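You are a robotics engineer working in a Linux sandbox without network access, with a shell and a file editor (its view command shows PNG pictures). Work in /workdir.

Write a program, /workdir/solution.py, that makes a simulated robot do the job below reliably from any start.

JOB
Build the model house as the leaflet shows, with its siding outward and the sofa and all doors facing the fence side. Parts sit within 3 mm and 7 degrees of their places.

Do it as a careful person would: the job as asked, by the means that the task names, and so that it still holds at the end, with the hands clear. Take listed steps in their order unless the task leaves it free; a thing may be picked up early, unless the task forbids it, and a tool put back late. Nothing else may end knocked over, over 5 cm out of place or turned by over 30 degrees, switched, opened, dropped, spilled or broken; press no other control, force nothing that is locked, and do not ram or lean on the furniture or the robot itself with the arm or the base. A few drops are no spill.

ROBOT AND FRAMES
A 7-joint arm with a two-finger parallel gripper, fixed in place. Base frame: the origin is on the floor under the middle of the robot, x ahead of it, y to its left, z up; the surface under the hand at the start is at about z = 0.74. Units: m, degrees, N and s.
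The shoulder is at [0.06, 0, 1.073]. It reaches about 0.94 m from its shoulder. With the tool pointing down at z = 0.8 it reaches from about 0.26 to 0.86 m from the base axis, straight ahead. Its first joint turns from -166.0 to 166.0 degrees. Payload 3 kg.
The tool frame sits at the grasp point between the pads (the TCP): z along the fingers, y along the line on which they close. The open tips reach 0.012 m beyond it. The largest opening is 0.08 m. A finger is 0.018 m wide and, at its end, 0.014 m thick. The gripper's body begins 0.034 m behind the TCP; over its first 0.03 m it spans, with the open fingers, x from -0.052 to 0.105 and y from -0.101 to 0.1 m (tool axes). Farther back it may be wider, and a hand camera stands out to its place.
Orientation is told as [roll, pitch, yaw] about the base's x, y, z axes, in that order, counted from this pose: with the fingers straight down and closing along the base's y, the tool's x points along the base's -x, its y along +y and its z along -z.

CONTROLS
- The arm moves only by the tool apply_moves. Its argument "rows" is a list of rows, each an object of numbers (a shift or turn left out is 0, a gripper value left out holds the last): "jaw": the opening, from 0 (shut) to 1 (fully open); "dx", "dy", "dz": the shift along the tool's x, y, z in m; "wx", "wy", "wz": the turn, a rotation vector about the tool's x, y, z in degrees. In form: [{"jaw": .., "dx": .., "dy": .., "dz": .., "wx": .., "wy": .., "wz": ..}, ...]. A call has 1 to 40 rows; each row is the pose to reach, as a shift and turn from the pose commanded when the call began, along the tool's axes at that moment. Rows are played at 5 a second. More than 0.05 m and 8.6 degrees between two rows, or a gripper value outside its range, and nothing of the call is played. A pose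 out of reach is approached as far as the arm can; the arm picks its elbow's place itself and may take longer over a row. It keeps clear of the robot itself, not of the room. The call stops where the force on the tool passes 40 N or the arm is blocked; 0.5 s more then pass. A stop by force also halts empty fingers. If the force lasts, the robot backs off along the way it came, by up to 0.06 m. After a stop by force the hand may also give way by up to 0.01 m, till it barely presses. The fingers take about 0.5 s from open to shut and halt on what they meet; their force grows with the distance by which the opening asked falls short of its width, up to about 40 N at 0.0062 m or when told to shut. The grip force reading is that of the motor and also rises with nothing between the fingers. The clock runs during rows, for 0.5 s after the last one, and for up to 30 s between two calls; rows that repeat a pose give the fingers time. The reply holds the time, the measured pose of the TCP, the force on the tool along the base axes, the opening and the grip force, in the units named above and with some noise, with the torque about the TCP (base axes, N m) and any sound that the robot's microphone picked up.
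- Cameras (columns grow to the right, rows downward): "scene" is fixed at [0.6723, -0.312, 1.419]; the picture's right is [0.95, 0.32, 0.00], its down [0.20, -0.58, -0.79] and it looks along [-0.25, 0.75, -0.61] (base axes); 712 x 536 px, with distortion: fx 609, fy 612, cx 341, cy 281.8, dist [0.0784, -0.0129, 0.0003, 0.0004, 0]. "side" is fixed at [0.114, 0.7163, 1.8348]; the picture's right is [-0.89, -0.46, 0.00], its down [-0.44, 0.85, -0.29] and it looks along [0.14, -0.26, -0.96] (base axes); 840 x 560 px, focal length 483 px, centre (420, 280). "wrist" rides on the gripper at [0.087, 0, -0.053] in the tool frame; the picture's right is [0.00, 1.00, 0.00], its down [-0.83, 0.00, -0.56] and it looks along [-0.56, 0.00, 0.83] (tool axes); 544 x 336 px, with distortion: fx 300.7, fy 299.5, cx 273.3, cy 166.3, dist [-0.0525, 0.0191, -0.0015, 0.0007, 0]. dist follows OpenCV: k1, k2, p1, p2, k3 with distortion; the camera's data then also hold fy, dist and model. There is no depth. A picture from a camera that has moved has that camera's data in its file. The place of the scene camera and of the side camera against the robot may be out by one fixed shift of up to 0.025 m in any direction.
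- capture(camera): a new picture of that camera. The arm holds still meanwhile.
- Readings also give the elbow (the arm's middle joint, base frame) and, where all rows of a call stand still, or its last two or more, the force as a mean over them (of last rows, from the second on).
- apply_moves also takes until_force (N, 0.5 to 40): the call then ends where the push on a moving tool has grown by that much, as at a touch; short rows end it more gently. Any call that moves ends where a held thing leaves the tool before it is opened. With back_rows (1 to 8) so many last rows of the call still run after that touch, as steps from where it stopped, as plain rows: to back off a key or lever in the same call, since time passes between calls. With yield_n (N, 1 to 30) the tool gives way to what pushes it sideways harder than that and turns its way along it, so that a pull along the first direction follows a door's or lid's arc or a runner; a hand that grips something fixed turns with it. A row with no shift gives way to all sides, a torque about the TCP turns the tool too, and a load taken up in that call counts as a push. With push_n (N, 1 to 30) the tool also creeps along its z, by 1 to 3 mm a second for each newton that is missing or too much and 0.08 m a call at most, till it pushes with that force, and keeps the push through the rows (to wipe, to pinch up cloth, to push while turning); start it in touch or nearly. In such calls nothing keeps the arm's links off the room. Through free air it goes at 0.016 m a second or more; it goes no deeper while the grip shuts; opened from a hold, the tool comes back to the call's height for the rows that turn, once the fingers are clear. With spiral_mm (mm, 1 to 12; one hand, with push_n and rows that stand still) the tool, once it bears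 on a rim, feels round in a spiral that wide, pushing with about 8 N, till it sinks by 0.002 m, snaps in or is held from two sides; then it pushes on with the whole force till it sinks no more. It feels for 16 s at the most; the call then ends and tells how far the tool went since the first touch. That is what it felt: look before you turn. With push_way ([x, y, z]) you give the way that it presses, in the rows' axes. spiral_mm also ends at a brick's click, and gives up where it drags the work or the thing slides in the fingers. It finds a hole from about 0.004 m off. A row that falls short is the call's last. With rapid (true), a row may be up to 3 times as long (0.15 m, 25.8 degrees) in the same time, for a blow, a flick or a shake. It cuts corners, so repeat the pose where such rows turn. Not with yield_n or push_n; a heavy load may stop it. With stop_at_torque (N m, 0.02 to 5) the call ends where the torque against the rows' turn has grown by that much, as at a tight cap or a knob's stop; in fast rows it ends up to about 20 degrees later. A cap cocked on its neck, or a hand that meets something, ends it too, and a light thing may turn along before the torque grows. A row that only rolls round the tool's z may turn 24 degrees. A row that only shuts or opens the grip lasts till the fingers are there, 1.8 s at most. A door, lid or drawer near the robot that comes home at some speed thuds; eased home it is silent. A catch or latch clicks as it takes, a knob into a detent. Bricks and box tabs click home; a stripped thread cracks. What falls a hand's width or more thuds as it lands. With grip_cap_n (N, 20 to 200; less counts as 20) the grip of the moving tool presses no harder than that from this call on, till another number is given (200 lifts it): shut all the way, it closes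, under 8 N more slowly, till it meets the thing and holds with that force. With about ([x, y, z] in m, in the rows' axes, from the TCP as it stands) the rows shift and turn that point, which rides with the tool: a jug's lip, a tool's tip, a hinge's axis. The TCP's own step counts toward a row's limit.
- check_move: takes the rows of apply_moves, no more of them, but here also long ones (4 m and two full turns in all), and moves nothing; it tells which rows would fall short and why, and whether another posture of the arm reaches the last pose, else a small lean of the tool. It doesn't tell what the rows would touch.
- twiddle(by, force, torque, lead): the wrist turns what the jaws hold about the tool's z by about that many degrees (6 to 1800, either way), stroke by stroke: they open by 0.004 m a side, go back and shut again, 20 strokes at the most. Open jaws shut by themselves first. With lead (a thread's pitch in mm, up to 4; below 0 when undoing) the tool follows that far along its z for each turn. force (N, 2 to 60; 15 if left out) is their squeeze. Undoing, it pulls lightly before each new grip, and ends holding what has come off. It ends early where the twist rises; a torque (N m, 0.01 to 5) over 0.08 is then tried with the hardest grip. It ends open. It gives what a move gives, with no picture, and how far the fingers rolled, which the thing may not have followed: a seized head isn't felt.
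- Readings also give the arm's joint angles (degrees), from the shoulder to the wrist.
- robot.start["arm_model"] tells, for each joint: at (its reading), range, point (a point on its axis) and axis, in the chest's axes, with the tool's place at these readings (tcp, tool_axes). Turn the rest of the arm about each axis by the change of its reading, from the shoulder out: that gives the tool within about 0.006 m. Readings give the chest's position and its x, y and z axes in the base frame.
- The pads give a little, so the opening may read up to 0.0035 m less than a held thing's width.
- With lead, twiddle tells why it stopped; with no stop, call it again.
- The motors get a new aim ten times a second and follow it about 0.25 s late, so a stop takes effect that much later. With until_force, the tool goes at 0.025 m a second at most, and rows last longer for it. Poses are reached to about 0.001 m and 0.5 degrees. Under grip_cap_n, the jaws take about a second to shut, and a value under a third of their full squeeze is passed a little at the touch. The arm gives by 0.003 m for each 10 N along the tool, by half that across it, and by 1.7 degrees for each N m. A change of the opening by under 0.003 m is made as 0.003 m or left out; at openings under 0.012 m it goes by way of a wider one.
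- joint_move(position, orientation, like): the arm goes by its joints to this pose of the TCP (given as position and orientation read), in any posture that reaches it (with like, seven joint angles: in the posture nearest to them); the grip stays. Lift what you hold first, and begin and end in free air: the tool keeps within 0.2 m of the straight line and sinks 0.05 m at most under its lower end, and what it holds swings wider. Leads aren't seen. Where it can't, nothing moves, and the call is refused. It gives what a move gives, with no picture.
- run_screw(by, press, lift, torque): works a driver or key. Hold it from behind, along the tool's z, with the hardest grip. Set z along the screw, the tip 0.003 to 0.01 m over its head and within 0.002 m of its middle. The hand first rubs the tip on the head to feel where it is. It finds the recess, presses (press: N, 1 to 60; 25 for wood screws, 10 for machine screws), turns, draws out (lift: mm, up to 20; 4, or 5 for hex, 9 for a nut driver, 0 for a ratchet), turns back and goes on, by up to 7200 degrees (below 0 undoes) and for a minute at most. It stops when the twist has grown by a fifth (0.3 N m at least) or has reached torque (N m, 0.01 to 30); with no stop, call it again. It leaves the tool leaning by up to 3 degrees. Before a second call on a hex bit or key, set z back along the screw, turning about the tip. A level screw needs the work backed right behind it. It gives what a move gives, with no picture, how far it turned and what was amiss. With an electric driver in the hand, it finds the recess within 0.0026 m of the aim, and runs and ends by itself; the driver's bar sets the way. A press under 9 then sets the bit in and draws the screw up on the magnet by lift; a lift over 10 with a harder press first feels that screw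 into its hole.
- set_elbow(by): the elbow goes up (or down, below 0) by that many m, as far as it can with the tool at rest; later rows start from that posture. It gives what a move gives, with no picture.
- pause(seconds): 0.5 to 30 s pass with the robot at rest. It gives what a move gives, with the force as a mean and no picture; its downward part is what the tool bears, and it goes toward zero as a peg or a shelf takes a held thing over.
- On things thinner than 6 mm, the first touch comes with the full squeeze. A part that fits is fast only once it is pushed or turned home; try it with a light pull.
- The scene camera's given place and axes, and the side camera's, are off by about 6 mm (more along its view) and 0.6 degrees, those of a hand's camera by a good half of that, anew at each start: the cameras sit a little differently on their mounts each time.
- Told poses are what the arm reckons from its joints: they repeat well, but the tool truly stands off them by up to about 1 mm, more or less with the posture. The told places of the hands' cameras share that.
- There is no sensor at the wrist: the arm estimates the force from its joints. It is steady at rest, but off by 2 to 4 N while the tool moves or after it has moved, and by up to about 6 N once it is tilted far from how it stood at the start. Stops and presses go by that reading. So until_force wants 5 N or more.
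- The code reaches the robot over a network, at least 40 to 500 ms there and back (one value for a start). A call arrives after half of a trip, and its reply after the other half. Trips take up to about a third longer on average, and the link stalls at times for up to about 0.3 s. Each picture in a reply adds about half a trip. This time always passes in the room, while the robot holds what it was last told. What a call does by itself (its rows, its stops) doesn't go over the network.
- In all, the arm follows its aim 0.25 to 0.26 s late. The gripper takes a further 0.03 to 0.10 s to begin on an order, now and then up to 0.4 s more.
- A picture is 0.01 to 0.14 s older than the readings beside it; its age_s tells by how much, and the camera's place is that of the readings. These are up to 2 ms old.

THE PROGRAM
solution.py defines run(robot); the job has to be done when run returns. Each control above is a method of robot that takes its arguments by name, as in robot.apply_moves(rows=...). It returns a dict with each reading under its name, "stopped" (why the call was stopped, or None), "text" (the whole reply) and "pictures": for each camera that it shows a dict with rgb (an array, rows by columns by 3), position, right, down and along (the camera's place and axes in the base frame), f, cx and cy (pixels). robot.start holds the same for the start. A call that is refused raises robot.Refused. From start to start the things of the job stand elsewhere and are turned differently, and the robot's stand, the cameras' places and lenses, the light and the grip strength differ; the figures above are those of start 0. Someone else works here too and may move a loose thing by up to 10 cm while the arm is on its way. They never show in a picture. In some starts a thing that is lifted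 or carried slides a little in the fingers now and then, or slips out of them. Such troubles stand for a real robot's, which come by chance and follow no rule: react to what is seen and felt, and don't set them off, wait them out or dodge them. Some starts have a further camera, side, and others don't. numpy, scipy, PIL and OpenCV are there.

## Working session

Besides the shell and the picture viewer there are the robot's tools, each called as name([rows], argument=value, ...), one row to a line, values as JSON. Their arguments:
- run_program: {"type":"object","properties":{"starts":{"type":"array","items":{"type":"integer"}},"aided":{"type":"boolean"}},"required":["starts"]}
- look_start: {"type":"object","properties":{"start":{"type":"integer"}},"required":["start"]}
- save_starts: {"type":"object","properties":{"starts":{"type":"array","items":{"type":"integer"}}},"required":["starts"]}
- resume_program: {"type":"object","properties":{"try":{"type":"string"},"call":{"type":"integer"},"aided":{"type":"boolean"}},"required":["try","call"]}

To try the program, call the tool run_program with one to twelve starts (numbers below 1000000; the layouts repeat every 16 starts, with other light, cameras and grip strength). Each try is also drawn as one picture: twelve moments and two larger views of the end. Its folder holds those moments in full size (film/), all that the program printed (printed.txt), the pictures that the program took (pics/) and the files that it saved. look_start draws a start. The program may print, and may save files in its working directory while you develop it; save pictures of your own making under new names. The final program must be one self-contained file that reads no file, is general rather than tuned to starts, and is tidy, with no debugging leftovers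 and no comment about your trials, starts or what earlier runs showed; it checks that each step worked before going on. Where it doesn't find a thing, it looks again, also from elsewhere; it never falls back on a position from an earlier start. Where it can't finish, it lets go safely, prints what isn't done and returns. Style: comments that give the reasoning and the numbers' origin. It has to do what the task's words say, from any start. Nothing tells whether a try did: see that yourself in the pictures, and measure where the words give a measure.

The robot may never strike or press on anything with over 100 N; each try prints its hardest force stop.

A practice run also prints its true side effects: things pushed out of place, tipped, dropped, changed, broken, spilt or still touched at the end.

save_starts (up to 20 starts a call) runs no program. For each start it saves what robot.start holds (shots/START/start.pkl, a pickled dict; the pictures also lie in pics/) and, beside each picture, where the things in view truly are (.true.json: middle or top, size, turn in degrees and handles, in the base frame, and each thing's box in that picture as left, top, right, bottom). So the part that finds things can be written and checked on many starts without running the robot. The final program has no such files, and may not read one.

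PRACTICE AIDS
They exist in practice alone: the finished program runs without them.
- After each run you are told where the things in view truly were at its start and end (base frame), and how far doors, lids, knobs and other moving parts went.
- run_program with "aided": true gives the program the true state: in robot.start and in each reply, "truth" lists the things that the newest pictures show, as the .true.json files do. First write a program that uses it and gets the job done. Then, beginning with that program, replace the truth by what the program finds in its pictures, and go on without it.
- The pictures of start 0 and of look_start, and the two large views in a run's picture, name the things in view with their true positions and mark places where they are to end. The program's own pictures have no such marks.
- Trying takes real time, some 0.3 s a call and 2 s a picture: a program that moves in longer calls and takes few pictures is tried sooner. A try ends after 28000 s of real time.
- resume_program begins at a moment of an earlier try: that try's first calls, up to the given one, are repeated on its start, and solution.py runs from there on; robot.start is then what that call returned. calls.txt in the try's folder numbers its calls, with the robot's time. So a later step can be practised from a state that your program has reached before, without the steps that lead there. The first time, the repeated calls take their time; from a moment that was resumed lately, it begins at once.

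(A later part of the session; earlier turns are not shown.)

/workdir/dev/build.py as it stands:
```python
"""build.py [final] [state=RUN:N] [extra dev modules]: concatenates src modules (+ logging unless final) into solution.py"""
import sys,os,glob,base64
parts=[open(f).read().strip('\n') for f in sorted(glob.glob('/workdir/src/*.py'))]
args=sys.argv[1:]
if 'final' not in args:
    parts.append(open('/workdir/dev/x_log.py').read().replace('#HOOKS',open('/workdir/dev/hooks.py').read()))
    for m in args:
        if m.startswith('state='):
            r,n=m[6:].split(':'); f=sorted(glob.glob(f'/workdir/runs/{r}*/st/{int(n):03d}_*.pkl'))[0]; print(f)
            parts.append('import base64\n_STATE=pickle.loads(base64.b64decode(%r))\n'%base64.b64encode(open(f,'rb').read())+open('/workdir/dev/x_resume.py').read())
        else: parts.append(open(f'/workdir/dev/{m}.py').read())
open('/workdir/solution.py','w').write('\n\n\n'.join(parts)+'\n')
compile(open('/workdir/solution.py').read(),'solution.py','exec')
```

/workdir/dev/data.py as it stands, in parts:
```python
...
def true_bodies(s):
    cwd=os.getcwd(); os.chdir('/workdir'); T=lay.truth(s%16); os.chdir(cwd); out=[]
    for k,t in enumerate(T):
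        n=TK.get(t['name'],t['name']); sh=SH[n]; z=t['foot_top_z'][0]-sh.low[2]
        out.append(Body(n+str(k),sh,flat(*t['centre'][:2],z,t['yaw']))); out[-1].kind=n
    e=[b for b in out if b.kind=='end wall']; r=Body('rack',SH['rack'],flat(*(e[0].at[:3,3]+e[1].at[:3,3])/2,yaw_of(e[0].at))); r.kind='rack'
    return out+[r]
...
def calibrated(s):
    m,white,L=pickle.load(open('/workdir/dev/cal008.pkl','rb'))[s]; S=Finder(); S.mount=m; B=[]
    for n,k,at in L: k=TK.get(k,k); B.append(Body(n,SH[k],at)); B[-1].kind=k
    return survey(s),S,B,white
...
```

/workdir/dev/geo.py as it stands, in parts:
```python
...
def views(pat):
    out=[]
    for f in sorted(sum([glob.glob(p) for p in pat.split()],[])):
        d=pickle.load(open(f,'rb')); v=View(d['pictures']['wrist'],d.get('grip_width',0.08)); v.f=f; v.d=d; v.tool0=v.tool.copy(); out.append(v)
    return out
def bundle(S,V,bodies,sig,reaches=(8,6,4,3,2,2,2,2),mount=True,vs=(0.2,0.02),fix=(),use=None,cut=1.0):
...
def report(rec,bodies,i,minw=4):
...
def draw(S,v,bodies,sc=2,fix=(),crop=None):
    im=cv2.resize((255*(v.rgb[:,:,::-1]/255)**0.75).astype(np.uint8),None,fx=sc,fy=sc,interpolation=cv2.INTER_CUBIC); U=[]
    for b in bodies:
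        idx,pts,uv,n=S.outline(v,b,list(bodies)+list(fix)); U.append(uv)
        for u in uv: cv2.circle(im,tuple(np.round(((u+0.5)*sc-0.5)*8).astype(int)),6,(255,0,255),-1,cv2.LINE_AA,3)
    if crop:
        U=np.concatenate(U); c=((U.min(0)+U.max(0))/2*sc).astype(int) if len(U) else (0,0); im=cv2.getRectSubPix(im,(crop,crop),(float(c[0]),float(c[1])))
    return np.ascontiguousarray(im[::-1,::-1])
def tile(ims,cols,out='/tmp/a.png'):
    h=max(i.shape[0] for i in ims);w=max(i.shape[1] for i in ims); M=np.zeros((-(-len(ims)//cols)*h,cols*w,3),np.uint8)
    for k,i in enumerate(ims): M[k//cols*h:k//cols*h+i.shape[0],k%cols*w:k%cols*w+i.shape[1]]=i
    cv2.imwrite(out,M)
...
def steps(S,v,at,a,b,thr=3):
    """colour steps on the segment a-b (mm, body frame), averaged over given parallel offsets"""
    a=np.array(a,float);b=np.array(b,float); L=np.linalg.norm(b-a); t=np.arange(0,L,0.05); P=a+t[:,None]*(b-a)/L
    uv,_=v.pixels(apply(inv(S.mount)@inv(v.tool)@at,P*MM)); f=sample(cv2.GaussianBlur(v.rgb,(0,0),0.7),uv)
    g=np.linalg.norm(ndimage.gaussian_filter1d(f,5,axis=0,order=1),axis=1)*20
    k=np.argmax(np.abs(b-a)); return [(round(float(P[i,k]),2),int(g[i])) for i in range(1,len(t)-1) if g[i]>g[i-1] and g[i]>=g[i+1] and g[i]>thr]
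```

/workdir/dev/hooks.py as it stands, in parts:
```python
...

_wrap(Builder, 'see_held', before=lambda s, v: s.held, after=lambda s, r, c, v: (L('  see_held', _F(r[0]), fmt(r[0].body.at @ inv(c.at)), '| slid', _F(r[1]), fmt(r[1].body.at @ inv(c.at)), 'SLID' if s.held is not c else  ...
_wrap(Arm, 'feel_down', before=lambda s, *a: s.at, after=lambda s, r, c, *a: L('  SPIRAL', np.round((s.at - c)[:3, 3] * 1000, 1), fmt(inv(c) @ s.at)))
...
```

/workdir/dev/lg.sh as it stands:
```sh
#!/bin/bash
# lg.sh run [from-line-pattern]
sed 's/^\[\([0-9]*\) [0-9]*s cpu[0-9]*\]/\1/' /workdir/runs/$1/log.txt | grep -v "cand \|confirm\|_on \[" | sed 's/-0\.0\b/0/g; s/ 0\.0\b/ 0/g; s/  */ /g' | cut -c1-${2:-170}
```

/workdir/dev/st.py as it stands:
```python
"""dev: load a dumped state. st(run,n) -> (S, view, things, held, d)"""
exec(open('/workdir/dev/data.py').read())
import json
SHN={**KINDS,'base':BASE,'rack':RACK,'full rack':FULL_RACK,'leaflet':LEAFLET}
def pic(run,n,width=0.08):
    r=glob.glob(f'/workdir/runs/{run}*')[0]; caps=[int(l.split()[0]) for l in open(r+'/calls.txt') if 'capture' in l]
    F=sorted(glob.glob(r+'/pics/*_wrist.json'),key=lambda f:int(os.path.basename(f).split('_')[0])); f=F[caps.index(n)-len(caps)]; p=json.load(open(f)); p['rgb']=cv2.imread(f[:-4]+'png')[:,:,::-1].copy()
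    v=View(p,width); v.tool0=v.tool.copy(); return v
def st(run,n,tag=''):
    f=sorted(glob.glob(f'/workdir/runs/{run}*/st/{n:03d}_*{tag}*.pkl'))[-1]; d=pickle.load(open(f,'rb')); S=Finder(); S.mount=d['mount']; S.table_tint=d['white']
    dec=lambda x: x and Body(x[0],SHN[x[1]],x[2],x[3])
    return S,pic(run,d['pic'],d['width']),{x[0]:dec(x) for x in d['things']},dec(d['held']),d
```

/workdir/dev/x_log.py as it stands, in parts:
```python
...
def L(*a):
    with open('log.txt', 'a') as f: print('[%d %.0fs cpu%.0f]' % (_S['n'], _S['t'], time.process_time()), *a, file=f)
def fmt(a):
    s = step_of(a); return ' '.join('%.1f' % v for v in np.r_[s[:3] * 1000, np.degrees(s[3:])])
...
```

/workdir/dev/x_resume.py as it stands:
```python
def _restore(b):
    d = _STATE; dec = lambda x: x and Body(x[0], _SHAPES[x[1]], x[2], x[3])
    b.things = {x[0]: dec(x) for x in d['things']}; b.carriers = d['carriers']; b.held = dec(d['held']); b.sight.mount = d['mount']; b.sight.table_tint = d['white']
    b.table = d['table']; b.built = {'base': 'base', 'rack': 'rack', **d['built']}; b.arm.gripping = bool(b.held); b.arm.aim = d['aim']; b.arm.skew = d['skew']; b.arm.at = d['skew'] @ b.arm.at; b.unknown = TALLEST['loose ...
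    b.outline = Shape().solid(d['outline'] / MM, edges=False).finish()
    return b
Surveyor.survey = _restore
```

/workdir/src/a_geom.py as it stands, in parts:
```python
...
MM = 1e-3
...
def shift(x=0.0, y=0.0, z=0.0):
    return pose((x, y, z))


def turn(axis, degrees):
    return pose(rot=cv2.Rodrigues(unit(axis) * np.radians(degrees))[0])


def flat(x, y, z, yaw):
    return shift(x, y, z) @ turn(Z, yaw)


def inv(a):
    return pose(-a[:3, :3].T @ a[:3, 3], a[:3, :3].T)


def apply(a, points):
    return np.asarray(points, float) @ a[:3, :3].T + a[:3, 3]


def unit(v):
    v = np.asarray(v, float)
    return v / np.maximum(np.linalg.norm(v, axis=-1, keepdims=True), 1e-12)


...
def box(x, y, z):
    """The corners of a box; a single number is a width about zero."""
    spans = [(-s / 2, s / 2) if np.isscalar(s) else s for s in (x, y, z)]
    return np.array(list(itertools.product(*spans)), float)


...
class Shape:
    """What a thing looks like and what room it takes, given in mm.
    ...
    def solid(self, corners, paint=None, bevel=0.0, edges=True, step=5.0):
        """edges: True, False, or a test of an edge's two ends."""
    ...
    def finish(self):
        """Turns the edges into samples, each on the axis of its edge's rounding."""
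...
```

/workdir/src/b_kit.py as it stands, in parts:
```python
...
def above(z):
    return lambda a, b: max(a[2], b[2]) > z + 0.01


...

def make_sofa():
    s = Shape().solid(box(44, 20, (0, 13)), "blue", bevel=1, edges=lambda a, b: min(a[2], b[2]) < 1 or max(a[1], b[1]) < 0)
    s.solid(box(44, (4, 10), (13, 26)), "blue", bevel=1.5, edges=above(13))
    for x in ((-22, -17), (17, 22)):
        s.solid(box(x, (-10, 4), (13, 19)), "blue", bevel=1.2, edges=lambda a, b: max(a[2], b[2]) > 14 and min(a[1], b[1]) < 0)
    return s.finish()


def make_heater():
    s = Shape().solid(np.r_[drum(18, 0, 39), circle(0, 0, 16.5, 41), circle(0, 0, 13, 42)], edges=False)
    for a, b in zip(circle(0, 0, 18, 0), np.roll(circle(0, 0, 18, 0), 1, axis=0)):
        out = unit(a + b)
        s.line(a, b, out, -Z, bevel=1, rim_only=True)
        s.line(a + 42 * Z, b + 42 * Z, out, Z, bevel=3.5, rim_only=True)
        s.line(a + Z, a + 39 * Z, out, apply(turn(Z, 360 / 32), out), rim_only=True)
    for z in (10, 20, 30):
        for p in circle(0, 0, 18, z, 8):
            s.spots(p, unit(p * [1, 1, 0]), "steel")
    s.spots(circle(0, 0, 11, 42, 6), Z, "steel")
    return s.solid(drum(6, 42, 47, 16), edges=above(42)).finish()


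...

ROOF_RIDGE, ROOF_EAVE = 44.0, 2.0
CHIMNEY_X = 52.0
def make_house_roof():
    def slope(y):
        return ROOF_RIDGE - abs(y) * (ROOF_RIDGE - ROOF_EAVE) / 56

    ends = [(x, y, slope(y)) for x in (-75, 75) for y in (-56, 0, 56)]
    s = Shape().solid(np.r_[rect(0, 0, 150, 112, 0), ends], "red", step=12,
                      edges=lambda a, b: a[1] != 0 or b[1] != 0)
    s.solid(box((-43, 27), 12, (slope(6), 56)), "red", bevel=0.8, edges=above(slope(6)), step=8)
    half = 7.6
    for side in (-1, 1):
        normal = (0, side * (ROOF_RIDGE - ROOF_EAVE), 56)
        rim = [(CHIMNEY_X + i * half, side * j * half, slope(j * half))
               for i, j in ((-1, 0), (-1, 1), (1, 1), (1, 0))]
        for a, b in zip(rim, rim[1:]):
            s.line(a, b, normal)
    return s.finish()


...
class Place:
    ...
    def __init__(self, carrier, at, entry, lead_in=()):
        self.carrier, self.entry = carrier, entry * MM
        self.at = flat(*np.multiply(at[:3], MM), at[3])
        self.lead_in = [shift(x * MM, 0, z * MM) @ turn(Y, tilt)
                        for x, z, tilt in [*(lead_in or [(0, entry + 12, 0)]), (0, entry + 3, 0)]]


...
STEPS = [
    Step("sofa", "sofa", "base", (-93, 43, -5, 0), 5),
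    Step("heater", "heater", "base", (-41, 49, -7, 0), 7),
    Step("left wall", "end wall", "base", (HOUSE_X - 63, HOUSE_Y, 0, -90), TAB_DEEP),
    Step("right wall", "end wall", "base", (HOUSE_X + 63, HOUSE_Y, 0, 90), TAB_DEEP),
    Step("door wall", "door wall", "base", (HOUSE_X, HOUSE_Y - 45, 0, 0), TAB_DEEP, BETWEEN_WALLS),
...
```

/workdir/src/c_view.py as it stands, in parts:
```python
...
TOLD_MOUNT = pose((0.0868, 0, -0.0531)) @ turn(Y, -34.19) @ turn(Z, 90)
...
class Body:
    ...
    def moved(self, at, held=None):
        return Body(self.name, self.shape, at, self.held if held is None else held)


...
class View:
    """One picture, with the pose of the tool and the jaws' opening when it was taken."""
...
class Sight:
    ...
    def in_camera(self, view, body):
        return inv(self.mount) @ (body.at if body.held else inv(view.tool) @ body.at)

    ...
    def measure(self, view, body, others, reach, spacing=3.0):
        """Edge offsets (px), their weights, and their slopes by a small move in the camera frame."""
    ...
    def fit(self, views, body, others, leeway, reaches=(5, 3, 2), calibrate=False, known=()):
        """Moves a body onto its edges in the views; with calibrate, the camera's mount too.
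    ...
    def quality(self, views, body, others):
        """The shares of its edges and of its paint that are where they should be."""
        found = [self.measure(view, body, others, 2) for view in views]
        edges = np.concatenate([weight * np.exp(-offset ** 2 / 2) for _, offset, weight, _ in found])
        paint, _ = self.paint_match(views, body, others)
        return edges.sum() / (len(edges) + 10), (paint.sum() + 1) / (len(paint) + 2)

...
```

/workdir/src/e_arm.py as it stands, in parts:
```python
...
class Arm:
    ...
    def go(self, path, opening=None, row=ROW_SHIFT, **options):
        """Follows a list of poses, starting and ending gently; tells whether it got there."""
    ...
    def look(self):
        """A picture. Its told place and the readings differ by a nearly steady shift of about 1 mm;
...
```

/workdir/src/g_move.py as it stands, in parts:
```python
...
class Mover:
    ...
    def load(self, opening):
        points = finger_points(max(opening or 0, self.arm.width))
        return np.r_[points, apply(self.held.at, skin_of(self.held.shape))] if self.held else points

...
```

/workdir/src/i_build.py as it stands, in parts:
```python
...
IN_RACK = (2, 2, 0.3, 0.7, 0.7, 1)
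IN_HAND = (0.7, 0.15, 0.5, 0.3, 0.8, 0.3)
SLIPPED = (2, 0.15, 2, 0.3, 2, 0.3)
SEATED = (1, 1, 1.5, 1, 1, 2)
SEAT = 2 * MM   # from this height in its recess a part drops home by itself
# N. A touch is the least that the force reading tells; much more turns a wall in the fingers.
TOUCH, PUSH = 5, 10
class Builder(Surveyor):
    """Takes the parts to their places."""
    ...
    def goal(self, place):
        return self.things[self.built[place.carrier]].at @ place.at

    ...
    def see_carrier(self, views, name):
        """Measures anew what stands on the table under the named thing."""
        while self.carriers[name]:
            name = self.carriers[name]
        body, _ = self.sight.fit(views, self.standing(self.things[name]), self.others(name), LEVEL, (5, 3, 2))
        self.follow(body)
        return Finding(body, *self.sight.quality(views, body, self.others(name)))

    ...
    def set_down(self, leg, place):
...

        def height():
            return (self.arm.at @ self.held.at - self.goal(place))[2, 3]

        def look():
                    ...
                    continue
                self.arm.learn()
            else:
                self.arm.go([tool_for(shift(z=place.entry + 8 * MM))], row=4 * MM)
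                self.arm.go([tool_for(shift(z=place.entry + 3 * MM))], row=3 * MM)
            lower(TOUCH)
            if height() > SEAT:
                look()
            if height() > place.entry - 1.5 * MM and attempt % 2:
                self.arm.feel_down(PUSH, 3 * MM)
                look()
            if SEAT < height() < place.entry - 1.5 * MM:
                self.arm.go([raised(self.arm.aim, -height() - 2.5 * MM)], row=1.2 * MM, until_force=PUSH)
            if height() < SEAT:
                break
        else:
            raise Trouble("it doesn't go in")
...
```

View /tmp/a.png

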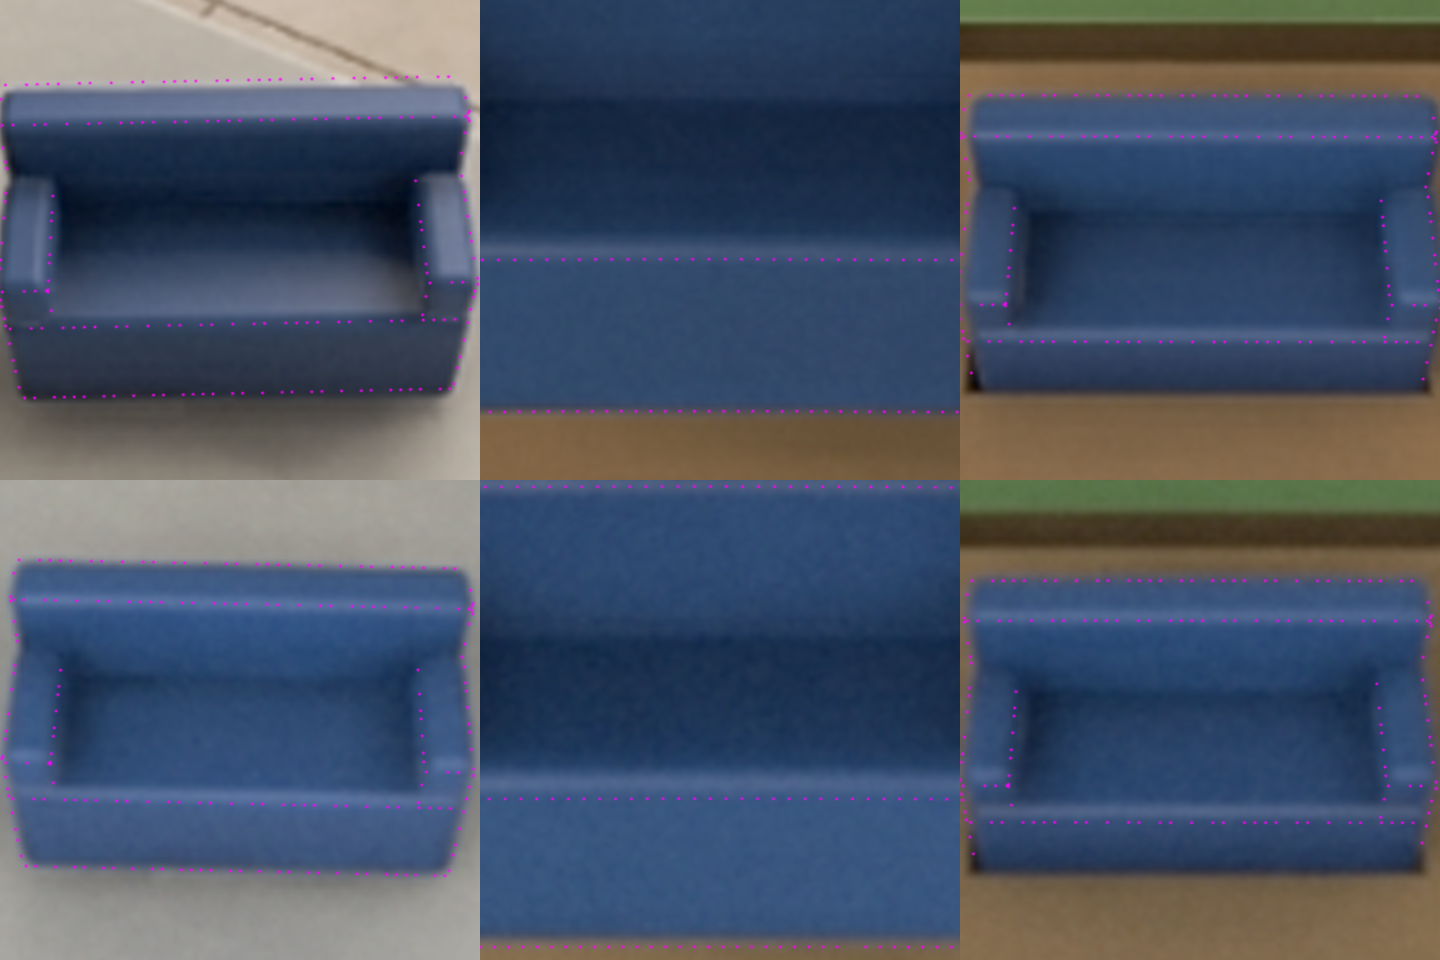

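```bash
cd /workdir; dev/lg.sh 014_start4 130 | grep "SPIRAL\|STOP\|PLACED" | head -6; python - <<'E'
def sub(f,a,b):
    s=open(f).read(); assert s.count(a)==1,(f,a,s.count(a)); open(f,'w').write(s.replace(a,b))
def cut(f,a,b,new):
    s=open(f).read(); i=s.index(a); j=s.index(b,i) if b else len(s); open(f,'w').write(s[:i]+new+s[j:])
cut('/workdir/src/b_kit.py','def make_sofa','def make_heater','''def make_sofa():
    s = Shape().solid(box(44, 20, (0, 14)), "blue", bevel=1,
                      edges=lambda a, b: min(a[2], b[2]) < 1 or max(a[1], b[1]) < 0)
    s.solid(box(43.6, (4, 10), (14, 26)), "blue", bevel=2, edges=above(14))
    for x in ((-21.8, -17), (17, 21.8)):
        s.solid(box(x, (-10, 4), (14, 20)), "blue", bevel=1.5,
                edges=lambda a, b: max(a[2], b[2]) > 15 and min(a[1], b[1]) < 0)
    return s.finish()


''')
E
cat > /tmp/s.py <<'E'
exec(open('/workdir/dev/st.py').read())
import glob
def rep(S,v,b,oth,lee,lines=None):
    f,_=S.fit([v],b,oth,lee,(5,3,2)); idx,off,w,J=S.measure(v,f,oth,3); sh=b.shape; line=sh.line_of[idx]; out={}
    for l in np.unique(line):
        m=line==l
        if w[m].sum()>3: out[l]=(w[m]@(off[m]/np.linalg.norm(J[m,:3],axis=1)/MM)/w[m].sum(), J[m,:3].mean(0))
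    return f,out
acc={}
for run,n in (('014_start10',40),('014_start4',42),('012_start4',41),('012_start10',39),('014_start10',61),('014_start4',63)):
    S,v,T,h,d=st(run,n,'held'); oth=[x for x in T.values() if x.name!='base']+[h]
    f,out=rep(S,v,T['base'],oth,(3,3,.5,.1,.1,1)); R=S.in_camera(v,f)[:3,:3]
    for l,(o,j) in out.items():
        a,b=f.shape._lines[l][:2]
        if -125<a[0]<-60 and 25<a[1]<60:
            n_=np.cross(unit(b-a),Z); k=(R.T@unit(j))@n_; acc.setdefault((tuple(a[:2]),tuple(b[:2])),[]).append(np.round((o/k*n_).sum(),2))
for k,v in acc.items(): print(np.round(k,1).tolist(),np.array(v))
for run,n,tag in (('014_start10',33,'part'),('014_start10',40,'held'),('014_start10',53,'placed'),('012_start4',36,'part'),('012_start4',41,'held'),('012_start4',48,'placed'),('014_start4',42,'held'),('014_start4',55,'placed')):
    S,v,T,h,d=st(run,n,tag); b=h or T['sofa']; oth=[x for x in T.values() if x is not b]
    f,_=S.fit([v],b,oth,(2,2,.3,.1,.1,3) if not h else (2,.15,.3,.3,.5,.3),(6,4,2)); print(tag,fmt(inv(b.at)@f.at),np.round(S.quality([v],f,oth),2))
E
python /tmp/s.py
```

```text
45 push5 STOP at-end [-0.4 0.1 7.5] F [-1.8 1. 1.8]
49 push5 STOP at-end [ 0.1 -0.1 7.7] F [-3.6 0.7 2.5]
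51 SPIRAL [ 0.3 -2.1 -5. ] 1.3 -1.7 5.0 -0.2 -0.7 -0.3
55 PLACED sofa e0.78 p0.55 0 0.5 -0.3 -0.1 -0.2 -0.2 vs truth [ 1.3 0.5 -0.5] yaw -0.3 tilt 0
66 push5 STOP at-end [0.2 0.1 2. ] F [-1.3 -0.4 0.7]
69 PLACED heater e0.69 p0.59 0.2 -0.3 0.3 1.0 0.5 0 vs truth [1. 0.6 0.5] yaw 0 tilt 0
[[-115.6, 32.4], [-70.4, 32.4]] [-0.17 -0.12 -0.15 -0.29  0.2  -0.19]
[[-70.4, 32.4], [-70.4, 53.6]] [-0.01  0.09  0.14  0.05  0.03]
[[-70.4, 53.6], [-115.6, 53.6]] [ 0.02 -0.18 -0.33 -0.01]
[[-115.6, 53.6], [-115.6, 32.4]] [-0.16 -0.2  -0.13 -0.13]
part [0.6, 1.5, 0.16, -0.01, -0.0, 0.9] [0.74 0.56]
held [-0.02, 0.01, 0.04, -0.06, 0.02, -0.03] [0.74 0.46]
placed [0.47, -0.51, -0.01, 0.0, -0.0, -0.38] [0.76 0.6 ]
part [0.22, 1.1, 0.06, -0.01, -0.0, -1.08] [0.78 0.6 ]
held [0.01, 0.7, 0.12, -0.08, -0.02, -0.0] [0.72 0.47]
placed [0.09, -0.1, 0.0, 0.0, 0.0, -0.2] [0.75 0.56]
held [-0.01, 0.13, -0.01, -0.02, -0.01, -0.01] [0.8  0.47]
placed [-0.04, -0.13, -0.01, 0.0, -0.0, -0.11] [0.76 0.58]
```

```bash
cd /workdir; cat > dev/x_exp2.py <<'E'
def _run(robot):
    b = _restore(Builder(robot)); A = b.arm; pl = STEPS[0].place
    def T(x, y, h): return b.goal(pl) @ shift(x * MM, y * MM, h * MM) @ inv(b.held.at)
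    def trial(x, y):
        A.go([T(x, y, 15)]); A.go([T(x, y, 7.5)], row=0.004)
        ok = A.go([T(x, y, 2.5)], row=0.001, until_force=5)
        v = A.look(); b.see_carrier([v], 'base')
        L('T', x, y, 'end', fmt(inv(b.goal(pl)) @ A.at @ b.held.at), 'ok' if ok else 'STOP')
    A.go([T(0, 0, 20)]); v = A.look(); b.see_carrier([v], 'base')
    for y in (0, 0.6, -0.6, 1.2, -1.2):
        for x in (-1.2, -0.6, 0, 0.6, 1.2) if abs(y) < 1 else (-0.6, 0.6): trial(x, y)
E
python dev/build.py state=014_start10:40 x_exp2; sed -n 38,41p runs/014_start10/calls.txt
```

```text
/workdir/runs/014_start10/st/040_held.pkl
38 98.8 s apply_moves
39 100.7 s apply_moves
40 100.8 s capture
41 102.5 s apply_moves
```

resume_program(try="014_start10", call=39)

```text
start 10: the program ran to its end; ended at 192 s after 78 calls; force stops 0; side effects: house sofa is still touched; picture: runs/015_start10/film.png
truly, at the start (base frame, m): garden base middle [0.487, 0.083, 0.75], turned -77.0 degrees; end wall middle [0.422, 0.399, 0.789], turned -76.0 degrees; end wall middle [0.466, 0.41, 0.789], turned -76.0 degrees; window wall middle [0.51, 0.422, 0.785], turned -76.0 degrees; door wall middle [0.379, 0.388, 0.785], turned -76.0 degrees; fence panel middle [0.564, 0.482, 0.768], turned -76.0 degrees; fence panel middle [0.587, 0.395, 0.768], turned -76.0 degrees; model sofa middle [0.269, 0.438, 0.753], turned 121.0 degrees; model water heater middle [0.28, 0.045, 0.763], turned 54.0 degrees; attic floor middle [0.597, -0.217, 0.753], turned -71.0 degrees; house roof middle [0.405, -0.204, 0.768], turned -94.0 degrees; chimney middle [0.499, -0.209, 0.761], turned -120.0 degrees; model garage middle [0.631, -0.353, 0.762], turned 102.0 degrees; garage roof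 middle [0.296, -0.351, 0.748], turned 163.0 degrees; model pool middle [0.295, -0.221, 0.75], turned 105.0 degrees; model doghouse middle [0.465, -0.335, 0.755], turned 141.0 degrees
truly, at the end (base frame, m): garden base middle [0.487, 0.083, 0.75], turned -77.0 degrees; end wall middle [0.422, 0.399, 0.789], turned -76.0 degrees; end wall middle [0.466, 0.41, 0.789], turned -76.0 degrees; window wall middle [0.51, 0.422, 0.785], turned -76.0 degrees; door wall middle [0.379, 0.388, 0.785], turned -76.0 degrees; fence panel middle [0.564, 0.482, 0.768], turned -76.0 degrees; fence panel middle [0.587, 0.395, 0.768], turned -76.0 degrees; model sofa middle [0.505, 0.182, 0.773], turned -77.0 degrees; model water heater middle [0.28, 0.045, 0.763], turned 54.0 degrees; attic floor middle [0.597, -0.217, 0.753], turned -71.0 degrees; house roof middle [0.405, -0.204, 0.768], turned -94.0 degrees; chimney middle [0.499, -0.209, 0.761], turned -120.0 degrees; model garage middle [0.631, -0.353, 0.762], turned 102.0 degrees; garage roof middle [0.296, -0.351, 0.748], turned 163.0 degrees; model pool middle [0.295, -0.221, 0.75], turned 105.0 degrees; model doghouse middle [0.465, -0.335, 0.755], turned 141.0 degrees
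```

```bash
cd /workdir; dev/lg.sh 015_start10 260 | grep " T "; dev/lg.sh 015_start10 | grep see_carr | awk '{printf "%s,%s ", $6,$7}'
```

```text
6 T -1.2 0 end -1.4 -0.2 4.8 -0.1 0.3 0.1 STOP
10 T -0.6 0 end -0.6 0 4.8 -0.1 0.2 0.1 STOP
14 T 0 0 end -0.3 0.1 4.7 0.1 -0.1 0.1 STOP
18 T 0.6 0 end 0.3 0.1 4.7 0 0.2 -0.3 STOP
22 T 1.2 0 end 1.1 -0.1 4.6 0.1 0.1 0.2 STOP
26 T -1.2 0.6 end -1.8 1.1 4.8 0.1 0.1 0.2 STOP
30 T -0.6 0.6 end -0.4 1.1 2.5 -0.1 -0.1 -0.1 ok
34 T 0 0.6 end 0.1 0.8 4.6 -0.1 -0.1 -0.1 STOP
38 T 0.6 0.6 end 0.4 0.9 2.3 -0.1 -0.1 -0.1 ok
42 T 1.2 0.6 end 1.4 1.4 4.7 0 -0.1 -0.1 STOP
46 T -1.2 -0.6 end -1.1 -0.5 4.8 0.1 0.1 0.1 STOP
50 T -0.6 -0.6 end -0.8 -0.7 4.8 -0.2 -0.1 0.1 STOP
54 T 0 -0.6 end -0.3 -0.4 4.2 -0.1 0.2 -0.2 ok
58 T 0.6 -0.6 end 0.5 -0.8 4.1 -0.1 0.2 -0.2 STOP
62 T 1.2 -0.6 end 1.1 -0.3 4.6 0.1 0 0.1 STOP
66 T -0.6 1.2 end -0.5 1.4 2.9 0.1 -0.1 0.1 ok
70 T 0.6 1.2 end 0.7 1.3 4.4 0.2 0 0.1 STOP
74 T -0.6 -1.2 end -0.9 -1.0 4.5 0 0.1 0.1 STOP
78 T 0.6 -1.2 end 0.4 -1.5 4.4 -0.1 0.1 -0.3 STOP
0.1,-0.1 0,0 -0.1,0 -0.1,0.2 0.1,-0.4 0.1,0.2 0.1,-0.1 -0.3,0 0.1,-0.1 0.4,0.2 -0.2,-0.2 -0.1,0 0.1,-0.1 0,0.2 0,-0.1 -0.1,-0.1 -0.1,0 0.2,0.1 0,-0.1 0,0.1 
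```

```bash
cd /workdir; ls runs/015_start10/pics | head -8 | tr '\n' ' '; cat > /tmp/s.py <<'E'
import cv2,glob,numpy as np
F=sorted(glob.glob('/workdir/runs/015_start10/pics/*_wrist.png')); print(len(F))
F=F[-19:]
ims=[cv2.resize(cv2.imread(F[k])[::-1,::-1][30:190,170:370],None,fx=3,fy=3,interpolation=cv2.INTER_CUBIC) for k in (2,6)]
cv2.imwrite('/tmp/a.png',(255*(np.hstack(ims)/255)**0.7).astype(np.uint8))
E
python /tmp/s.py
```

```text
052_wrist.json 052_wrist.png 057_wrist.json 057_wrist.png 062_wrist.json 062_wrist.png 066_wrist.json 066_wrist.png 20
```

View /tmp/a.png

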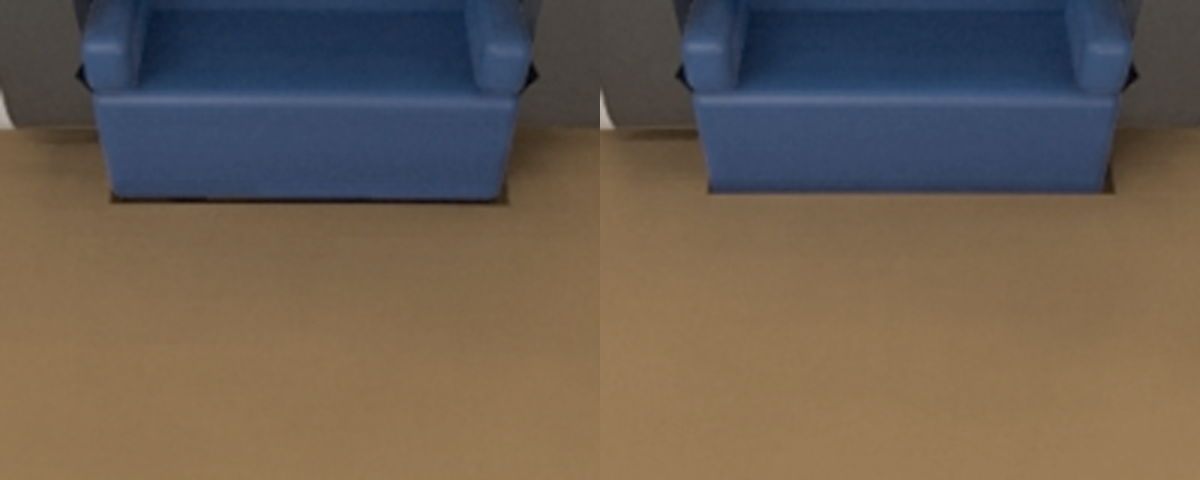

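```bash
cd /workdir; cat > /tmp/s.py <<'E'
exec(open('/workdir/dev/st.py').read())
S,v0,T,h,d=st('014_start10',40,'held')
F=sorted(glob.glob('/workdir/runs/015_start10/pics/*_wrist.json'))[-19:]
def ld(f):
    p=json.load(open(f)); p['rgb']=cv2.imread(f[:-4]+'png')[:,:,::-1].copy(); return View(p,0.044)
oth=[x for x in T.values() if x.name!='base']
for k in (2,3,7,16,6):
    v=ld(F[k]); base,_=S.fit([v],T['base'],oth+[h],(3,3,.5,.1,.1,1),(5,3,2)); G=base.at@STEPS[0].place.at
    f,_=S.fit([v],h,[base],(2,.15,.3,.3,.5,.3),(4,2))
    print(k,fmt(inv(G)@v.tool@h.at),fmt(inv(G)@v.tool@f.at))
    print('   x=0',steps(S,v,G,(8,-14,5),(8,-6,5),8), 'left',steps(S,v,G,(-22.3,-14,5),(-22.3,-6,5),5),'right',steps(S,v,G,(22.3,-14,5),(22.3,-6,5),5))
for n in (40,61):
    S,v,T,h,d=st('014_start10',n,'held'); G=T['base'].at@STEPS[0].place.at
    print(steps(S,v,G,(8,-14,5),(8,-6,5),8),steps(S,v,G,(8,6,5),(8,14,5),8))
E
python /tmp/s.py
```

```text
2 [-0.34, 0.34, 4.72, 0.03, -0.17, 0.03] [-0.36, 0.5, 4.79, -0.03, -0.16, 0.01]
   x=0 [(-10.6, 63), (-9.45, 46)] left [(-10.55, 57), (-8.8, 30)] right [(-12.85, 5), (-10.65, 44), (-7.1, 15)]
3 [0.42, 0.03, 4.63, 0.0, 0.12, -0.34] [0.4, 0.17, 4.7, -0.05, 0.13, -0.36]
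   x=0 [(-10.7, 45), (-9.65, 33)] left [(-10.6, 55), (-7.25, 21)] right [(-10.6, 54), (-9.25, 29)]
7 [0.09, 0.77, 4.4, -0.07, -0.13, -0.19] [0.06, 0.95, 4.5, -0.15, -0.13, -0.21]
   x=0 [(-10.7, 60), (-9.4, 41)] left [(-10.65, 51), (-8.1, 20)] right [(-10.6, 43), (-8.35, 17)]
16 [0.74, 1.32, 4.46, 0.09, -0.07, 0.03] [0.73, 1.51, 4.61, -0.03, -0.08, 0.03]
   x=0 [(-10.65, 61), (-8.75, 33)] left [(-10.65, 64), (-6.45, 8)] right [(-13.4, 5), (-10.7, 44), (-8.05, 21)]
6 [-0.49, 0.96, 2.54, -0.07, -0.12, -0.18] [-0.51, 1.31, 2.58, -0.1, -0.11, -0.19]
   x=0 [(-10.7, 51)] left [(-10.65, 55), (-9.0, 20)] right [(-10.65, 59), (-8.2, 5), (-6.65, 15)]
[(-10.85, 21)] [(10.4, 24)]
[(-11.2, 27), (-9.9, 23), (-9.0, 22), (-7.75, 17), (-6.55, 92)] []
```

```bash
cd /workdir; ls runs/004_start3/*.pkl | xargs -n1 basename | tr '\n' ' '; cat > /tmp/s.py <<'E'
exec(open('/workdir/dev/data.py').read())
V=views('/workdir/runs/004_start3/*sofa*.pkl'); print([os.path.basename(v.f) for v in V])
B=true_bodies(3); b=[x for x in B if x.kind=='sofa'][0]; t=b.at.copy()
V0,S,B0,w=calibrated(3)
f,_=S.fit(V,b,[],(3,3,.2,.1,.1,3),(8,5,3,2)); print(fmt(inv(t)@f.at))
for v in V: print(np.round(apply(inv(f.at)@v.tool@S.mount,np.zeros(3))*1000))
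tile([draw(S,v,[f],5,crop=420) for v in V],3)
E
python /tmp/s.py
```

```text
001_sofa.pkl 002_sofa.pkl 003_sofa.pkl 004_sofa.pkl 005_sofa.pkl 006_waterheater.pkl 007_waterheater.pkl 008_pool.pkl 009_pool.pkl 010_garageroof.pkl 011_garageroof.pkl 012_garageroof.pkl 013_garageroof.pkl 014_garageroof.pkl 015_chimney.pkl 016_chimney.pkl 017_chimney.pkl 018_chimney.pkl 019_chimney.pkl 020_garage.pkl 021_garage.pkl 022_garage.pkl 023_garage.pkl 024_doghouse.pkl 025_doghouse.pkl 026_doghouse.pkl 027_doghouse.pkl 028_houseroof.pkl 029_houseroof.pkl 030_houseroof.pkl 031_houseroof.pkl 032_houseroof.pkl ['001_sofa.pkl', '002_sofa.pkl', '003_sofa.pkl', '004_sofa.pkl', '005_sofa.pkl']
[-1.6, -0.04, -0.12, 0.0, 0.01, -0.03]
[  1.  -1. 161.]
[   0. -112.  124.]
[113.  -0. 125.]
[  1. 113. 124.]
[-112.   -0.  125.]
```

View /tmp/a.png

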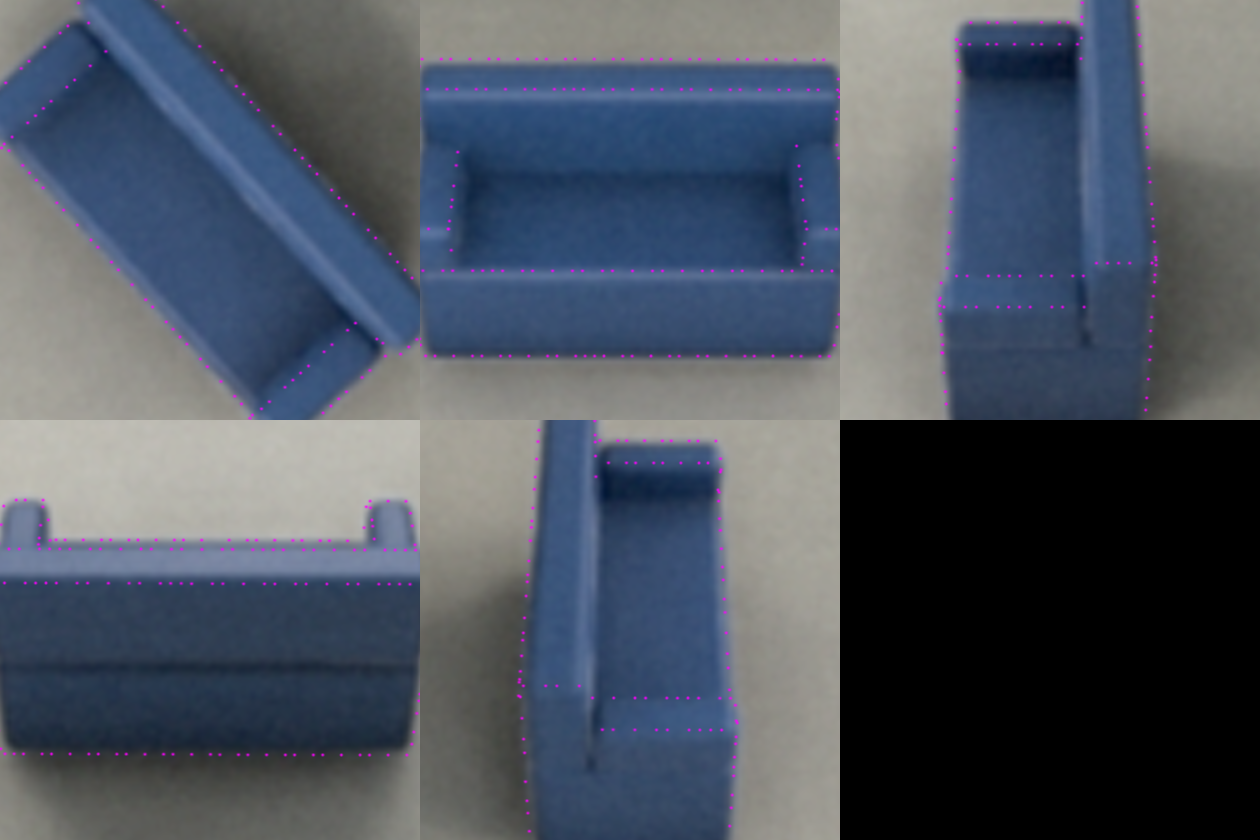

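```bash
cd /workdir; cat > /tmp/s.py <<'E'
exec(open('/workdir/dev/data.py').read())
B=true_bodies(3); V0,S,B0,w=calibrated(3); print(fmt(inv(TOLD_MOUNT)@S.mount))
names={'sofa':'sofa','doghouse':'doghouse','house roof':'houseroof','chimney':'chimney'}
Vs=[];bs=[]
for k,p in names.items():
    V=views(f'/workdir/runs/004_start3/*_{p}.pkl'); b=[x for x in B if x.kind==k][0]
    f=max((S.fit(V,b.moved(b.at@turn(Z,a)),[],(3,3,.2,.1,.1,3),(8,5,3,2))[0] for a in (0,180)),key=lambda f:S.quality(V,f,[])[0])
    for v in V: v.k=f.name
    Vs+=V; bs.append(f)
rec=bundle(S,Vs,bs,[(3,3,.3,.1,.1,3)]*4,reaches=(4,3,3,2,2),use=lambda v,b:v.k==b.name,cut=2)
for i in (0,1,2): print(bs[i].name,fmt(bs[i].at)[2]); report(rec,bs,i,minw=9)
E
python /tmp/s.py | sed 's/\.0\b//g; s/, /,/g'
```

```text
[0.17,-0.8,-4.15,0.17,0.12,-0.23]
n 3321 wmean 0.67 rms 0.394 mount [0.34,-1.06,-4.37,0.08,0.1,-0.37]
sofa7 739.87
  [22,10,0] [-22,10,0] w23/27 [0,0.04,-0.03]
  [22,10,0] [22,-10,0] w9/12 [-0.1,-0,0.07]
  [22,-10,0] [-22,-10,0] w23/29 [-0,-0.11,-0.09]
  [22,-10,14] [-22,-10,14] w73/102 [0.01,0.13,-0.01]
  [-22,10,0] [-22,-10,0] w10/14 [0.16,0,0.12]
  [21.8,4,26] [-21.8,4,26] w28/58 [0,-0.02,0.27]
  [-21.8,10,26] [-21.8,4,26] w10/17 [-0.07,0,0.16]
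  [21.8,4,26] [21.8,10,26] w12/18 [0.14,0,-0.12]
  [-21.8,10,26] [21.8,10,26] w70/130 [-0.01,-0.17,0.02]
  [-21.8,4,20] [-21.8,-10,20] w23/34 [-0.1,0,-0.06]
  [-17,-10,20] [-17,4,20] w24/39 [0.07,-0,-0.07]
  [17,4,20] [17,-10,20] w14/38 [-0.04,-0,-0.35]
  [21.8,-10,20] [21.8,4,20] w28/39 [0.07,-0,-0.27]
doghouse15 739.34
  [11,14,0] [11,-14,0] w12/17 [0.03,-0,-0.02]
  [11,14,0] [-11,14,0] w12/14 [-0,-0.1,0.08]
  [11,-14,20] [11,-14,0] w11/17 [-0.27,0.11,0]
  [11,-14,20] [0,-14,30] w21/26 [-0.01,0.13,-0.02]
  [-11,-14,20] [-11,-14,0] w14/16 [0.07,0.1,-0]
  [-11,14,20] [-11,-14,20] w33/41 [-0.07,0,-0.06]
  [-11,14,0] [-11,-14,0] w10/17 [0.19,0,0.16]
  [-11,14,20] [-11,14,0] w10/16 [0.1,-0.35,0]
  [11,14,0] [11,14,20] w12/16 [-0.17,-0.07,0]
  [0,14,30] [11,14,20] w18/28 [-0,-0.11,-0.01]
  [11,-14,20] [11,14,20] w37/41 [-0.04,-0,0.01]
  [-11,-14,20] [0,-14,30] w23/30 [-0.01,0.23,0.01]
  [0,14,30] [0,-14,30] w38/59 [0.12,-0,-0.16]
  [0,14,30] [-11,14,20] w13/26 [-0.1,-0.27,0.11]
house roof10 740.26
  [75,56,0] [75,-56,0] w59/61 [-0,0,-0]
  [-75,56,0] [75,56,0] w70/77 [-0.01,-0.08,0.05]
  [75,-56,0] [-75,-56,0] w66/76 [-0.02,0.12,0.06]
  [75,-56,2] [-75,-56,2] w150/263 [0.01,-0.38,-0.53]
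  [75,-56,2] [75,0,44] w88/129 [-0.01,-0.02,-0.02]
  [-75,56,0] [-75,-56,0] w52/60 [-0.02,-0.03,-0.01]
  [-75,-56,2] [-75,0,44] w86/122 [0.06,-0.06,0.04]
  [-75,56,2] [-75,0,44] w77/128 [-0,0.03,-0.02]
  [75,56,2] [75,0,44] w85/123 [-0.12,0.1,0.09]
  [75,56,2] [-75,56,2] w160/261 [-0.01,0.36,-0.56]
  [27,-6,56] [-43,-6,56] w63/156 [0,0.34,-0.01]
  [-43,6,56] [-43,-6,56] w20/28 [0.08,-0,-0.26]
  [27,-6,56] [27,6,56] w13/28 [0.03,-0.01,-0.6]
  [-43,6,56] [27,6,56] w102/154 [-0.01,-0.17,-0.07]
  [44.4,0,44] [44.4,-7.6,38.3] w9/17 [0.39,0.33,-0.45]
  [44.4,-7.6,38.3] [59.6,-7.6,38.3] w18/24 [-0.01,0.13,0.17]
  [59.6,-7.6,38.3] [59.6,0,44] w14/18 [-0.04,0.17,-0.23]
  [44.4,7.6,38.3] [59.6,7.6,38.3] w9/25 [-0,-0.49,0.01]
  [59.6,7.6,38.3] [59.6,0,44] w13/18 [0.08,-0.22,-0.29]
```

```bash
cd /workdir; cat > dev/ed.py <<'E'
def sub(f,a,b):
    f='/workdir/'+f; s=open(f).read(); assert s.count(a)==1,(f,a,s.count(a)); open(f,'w').write(s.replace(a,b))
def cut(f,a,b,new):
    f='/workdir/'+f; s=open(f).read(); i=s.index(a); j=s.index(b,i) if b else len(s); open(f,'w').write(s[:i]+new+s[j:])
E
python - <<'E'
from dev.ed import *
sub('src/b_kit.py','box(44, 20, (0, 14)), "blue", bevel=1,','box(44, 20, (0, 14)), "blue", bevel=2,')
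sub('src/b_kit.py','ROOF_RIDGE, ROOF_EAVE = 44.0, 2.0','ROOF_RIDGE, ROOF_EAVE = 44.0, 1.3')
sub('src/b_kit.py','(slope(6), 56)), "red", bevel=0.8','(slope(6), 56)), "red", bevel=1.2')
sub('src/i_build.py','IN_HAND = (0.7, 0.15, 0.5,','IN_HAND = (0.7, 0.15, 0.3,')
sub('src/i_build.py',"SEAT = 2 * MM   # from this height in its recess a part drops home by itself\n","")
sub('src/b_kit.py',"        self.at = flat(","        self.seat = max(2 * MM, 0.3 * self.entry)   # from this height it drops home by itself\n        self.at = flat(")
s=open('src/i_build.py').read().replace('SEAT:','place.seat:').replace('SEAT <','place.seat <'); open('src/i_build.py','w').write(s)
sub('src/i_build.py',"if height() > place.entry - 1.5 * MM and attempt % 2:","if height() > place.entry - 1.5 * MM and np.linalg.norm(miss()[:2]) < 1.2 * MM:")
sub('src/i_build.py','''        def height():
            return (self.arm.at @ self.held.at - self.goal(place))[2, 3]
''','''        def miss():
            return (self.arm.at @ self.held.at - self.goal(place))[:3, 3]

        def height():
            return miss()[2]
''')
sub('dev/hooks.py',"'SLID' if s.held is not c else ''","'SLID' if s.held is r[1].body else ''")
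E
python dev/build.py state=014_start10:167
```

```text
/workdir/runs/014_start10/st/167_do_house_roof.pkl
```

resume_program(try="014_start10", call=166, aided=true)

```text
start 10: the program ran to its end; ended at 553 s after 105 calls; force stops 0; side effects: none; picture: runs/016_start10/film.png
truly, at the start (base frame, m): garden base middle [0.487, 0.083, 0.75], turned -77.0 degrees; end wall middle [0.422, 0.399, 0.789], turned -76.0 degrees; end wall middle [0.466, 0.41, 0.789], turned -76.0 degrees; window wall middle [0.51, 0.422, 0.785], turned -76.0 degrees; door wall middle [0.379, 0.388, 0.785], turned -76.0 degrees; fence panel middle [0.564, 0.482, 0.768], turned -76.0 degrees; fence panel middle [0.587, 0.395, 0.768], turned -76.0 degrees; model sofa middle [0.269, 0.438, 0.753], turned 121.0 degrees; model water heater middle [0.28, 0.045, 0.763], turned 54.0 degrees; attic floor middle [0.597, -0.217, 0.753], turned -71.0 degrees; house roof middle [0.405, -0.204, 0.768], turned -94.0 degrees; chimney middle [0.499, -0.209, 0.761], turned -120.0 degrees; model garage middle [0.631, -0.353, 0.762], turned 102.0 degrees; garage roof middle [0.296, -0.351, 0.748], turned 163.0 degrees; model pool middle [0.295, -0.221, 0.75], turned 105.0 degrees; model doghouse middle [0.465, -0.335, 0.755], turned 141.0 degrees
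truly, at the end (base frame, m): garden base middle [0.487, 0.083, 0.75], turned -77.0 degrees; end wall middle [0.489, 0.225, 0.791], turned -167.0 degrees; end wall middle [0.518, 0.102, 0.791], turned 13.0 degrees; window wall middle [0.548, 0.174, 0.787], turned 103.0 degrees; door wall middle [0.46, 0.153, 0.787], turned -77.0 degrees; fence panel middle [0.373, 0.182, 0.77], turned -77.0 degrees; fence panel middle [0.394, 0.09, 0.77], turned -77.0 degrees; model water heater middle [0.525, 0.134, 0.776], turned 94.0 degrees; attic floor middle [0.504, 0.164, 0.835], turned -77.0 degrees; house roof middle [0.503, 0.163, 0.858], turned -77.0 degrees; chimney middle [0.515, 0.112, 0.877], turned -77.0 degrees; model garage middle [0.54, 0.054, 0.777], turned -77.0 degrees; garage roof middle [0.54, 0.054, 0.8], turned -77.0 degrees; model pool middle [0.566, -0.027, 0.765], turned -129.0 degrees; model doghouse middle [0.471, -0.048, 0.77], turned -77.0 degrees; wall holder middle [0.478, 0.413, 0.749], turned -75.0 degrees
```

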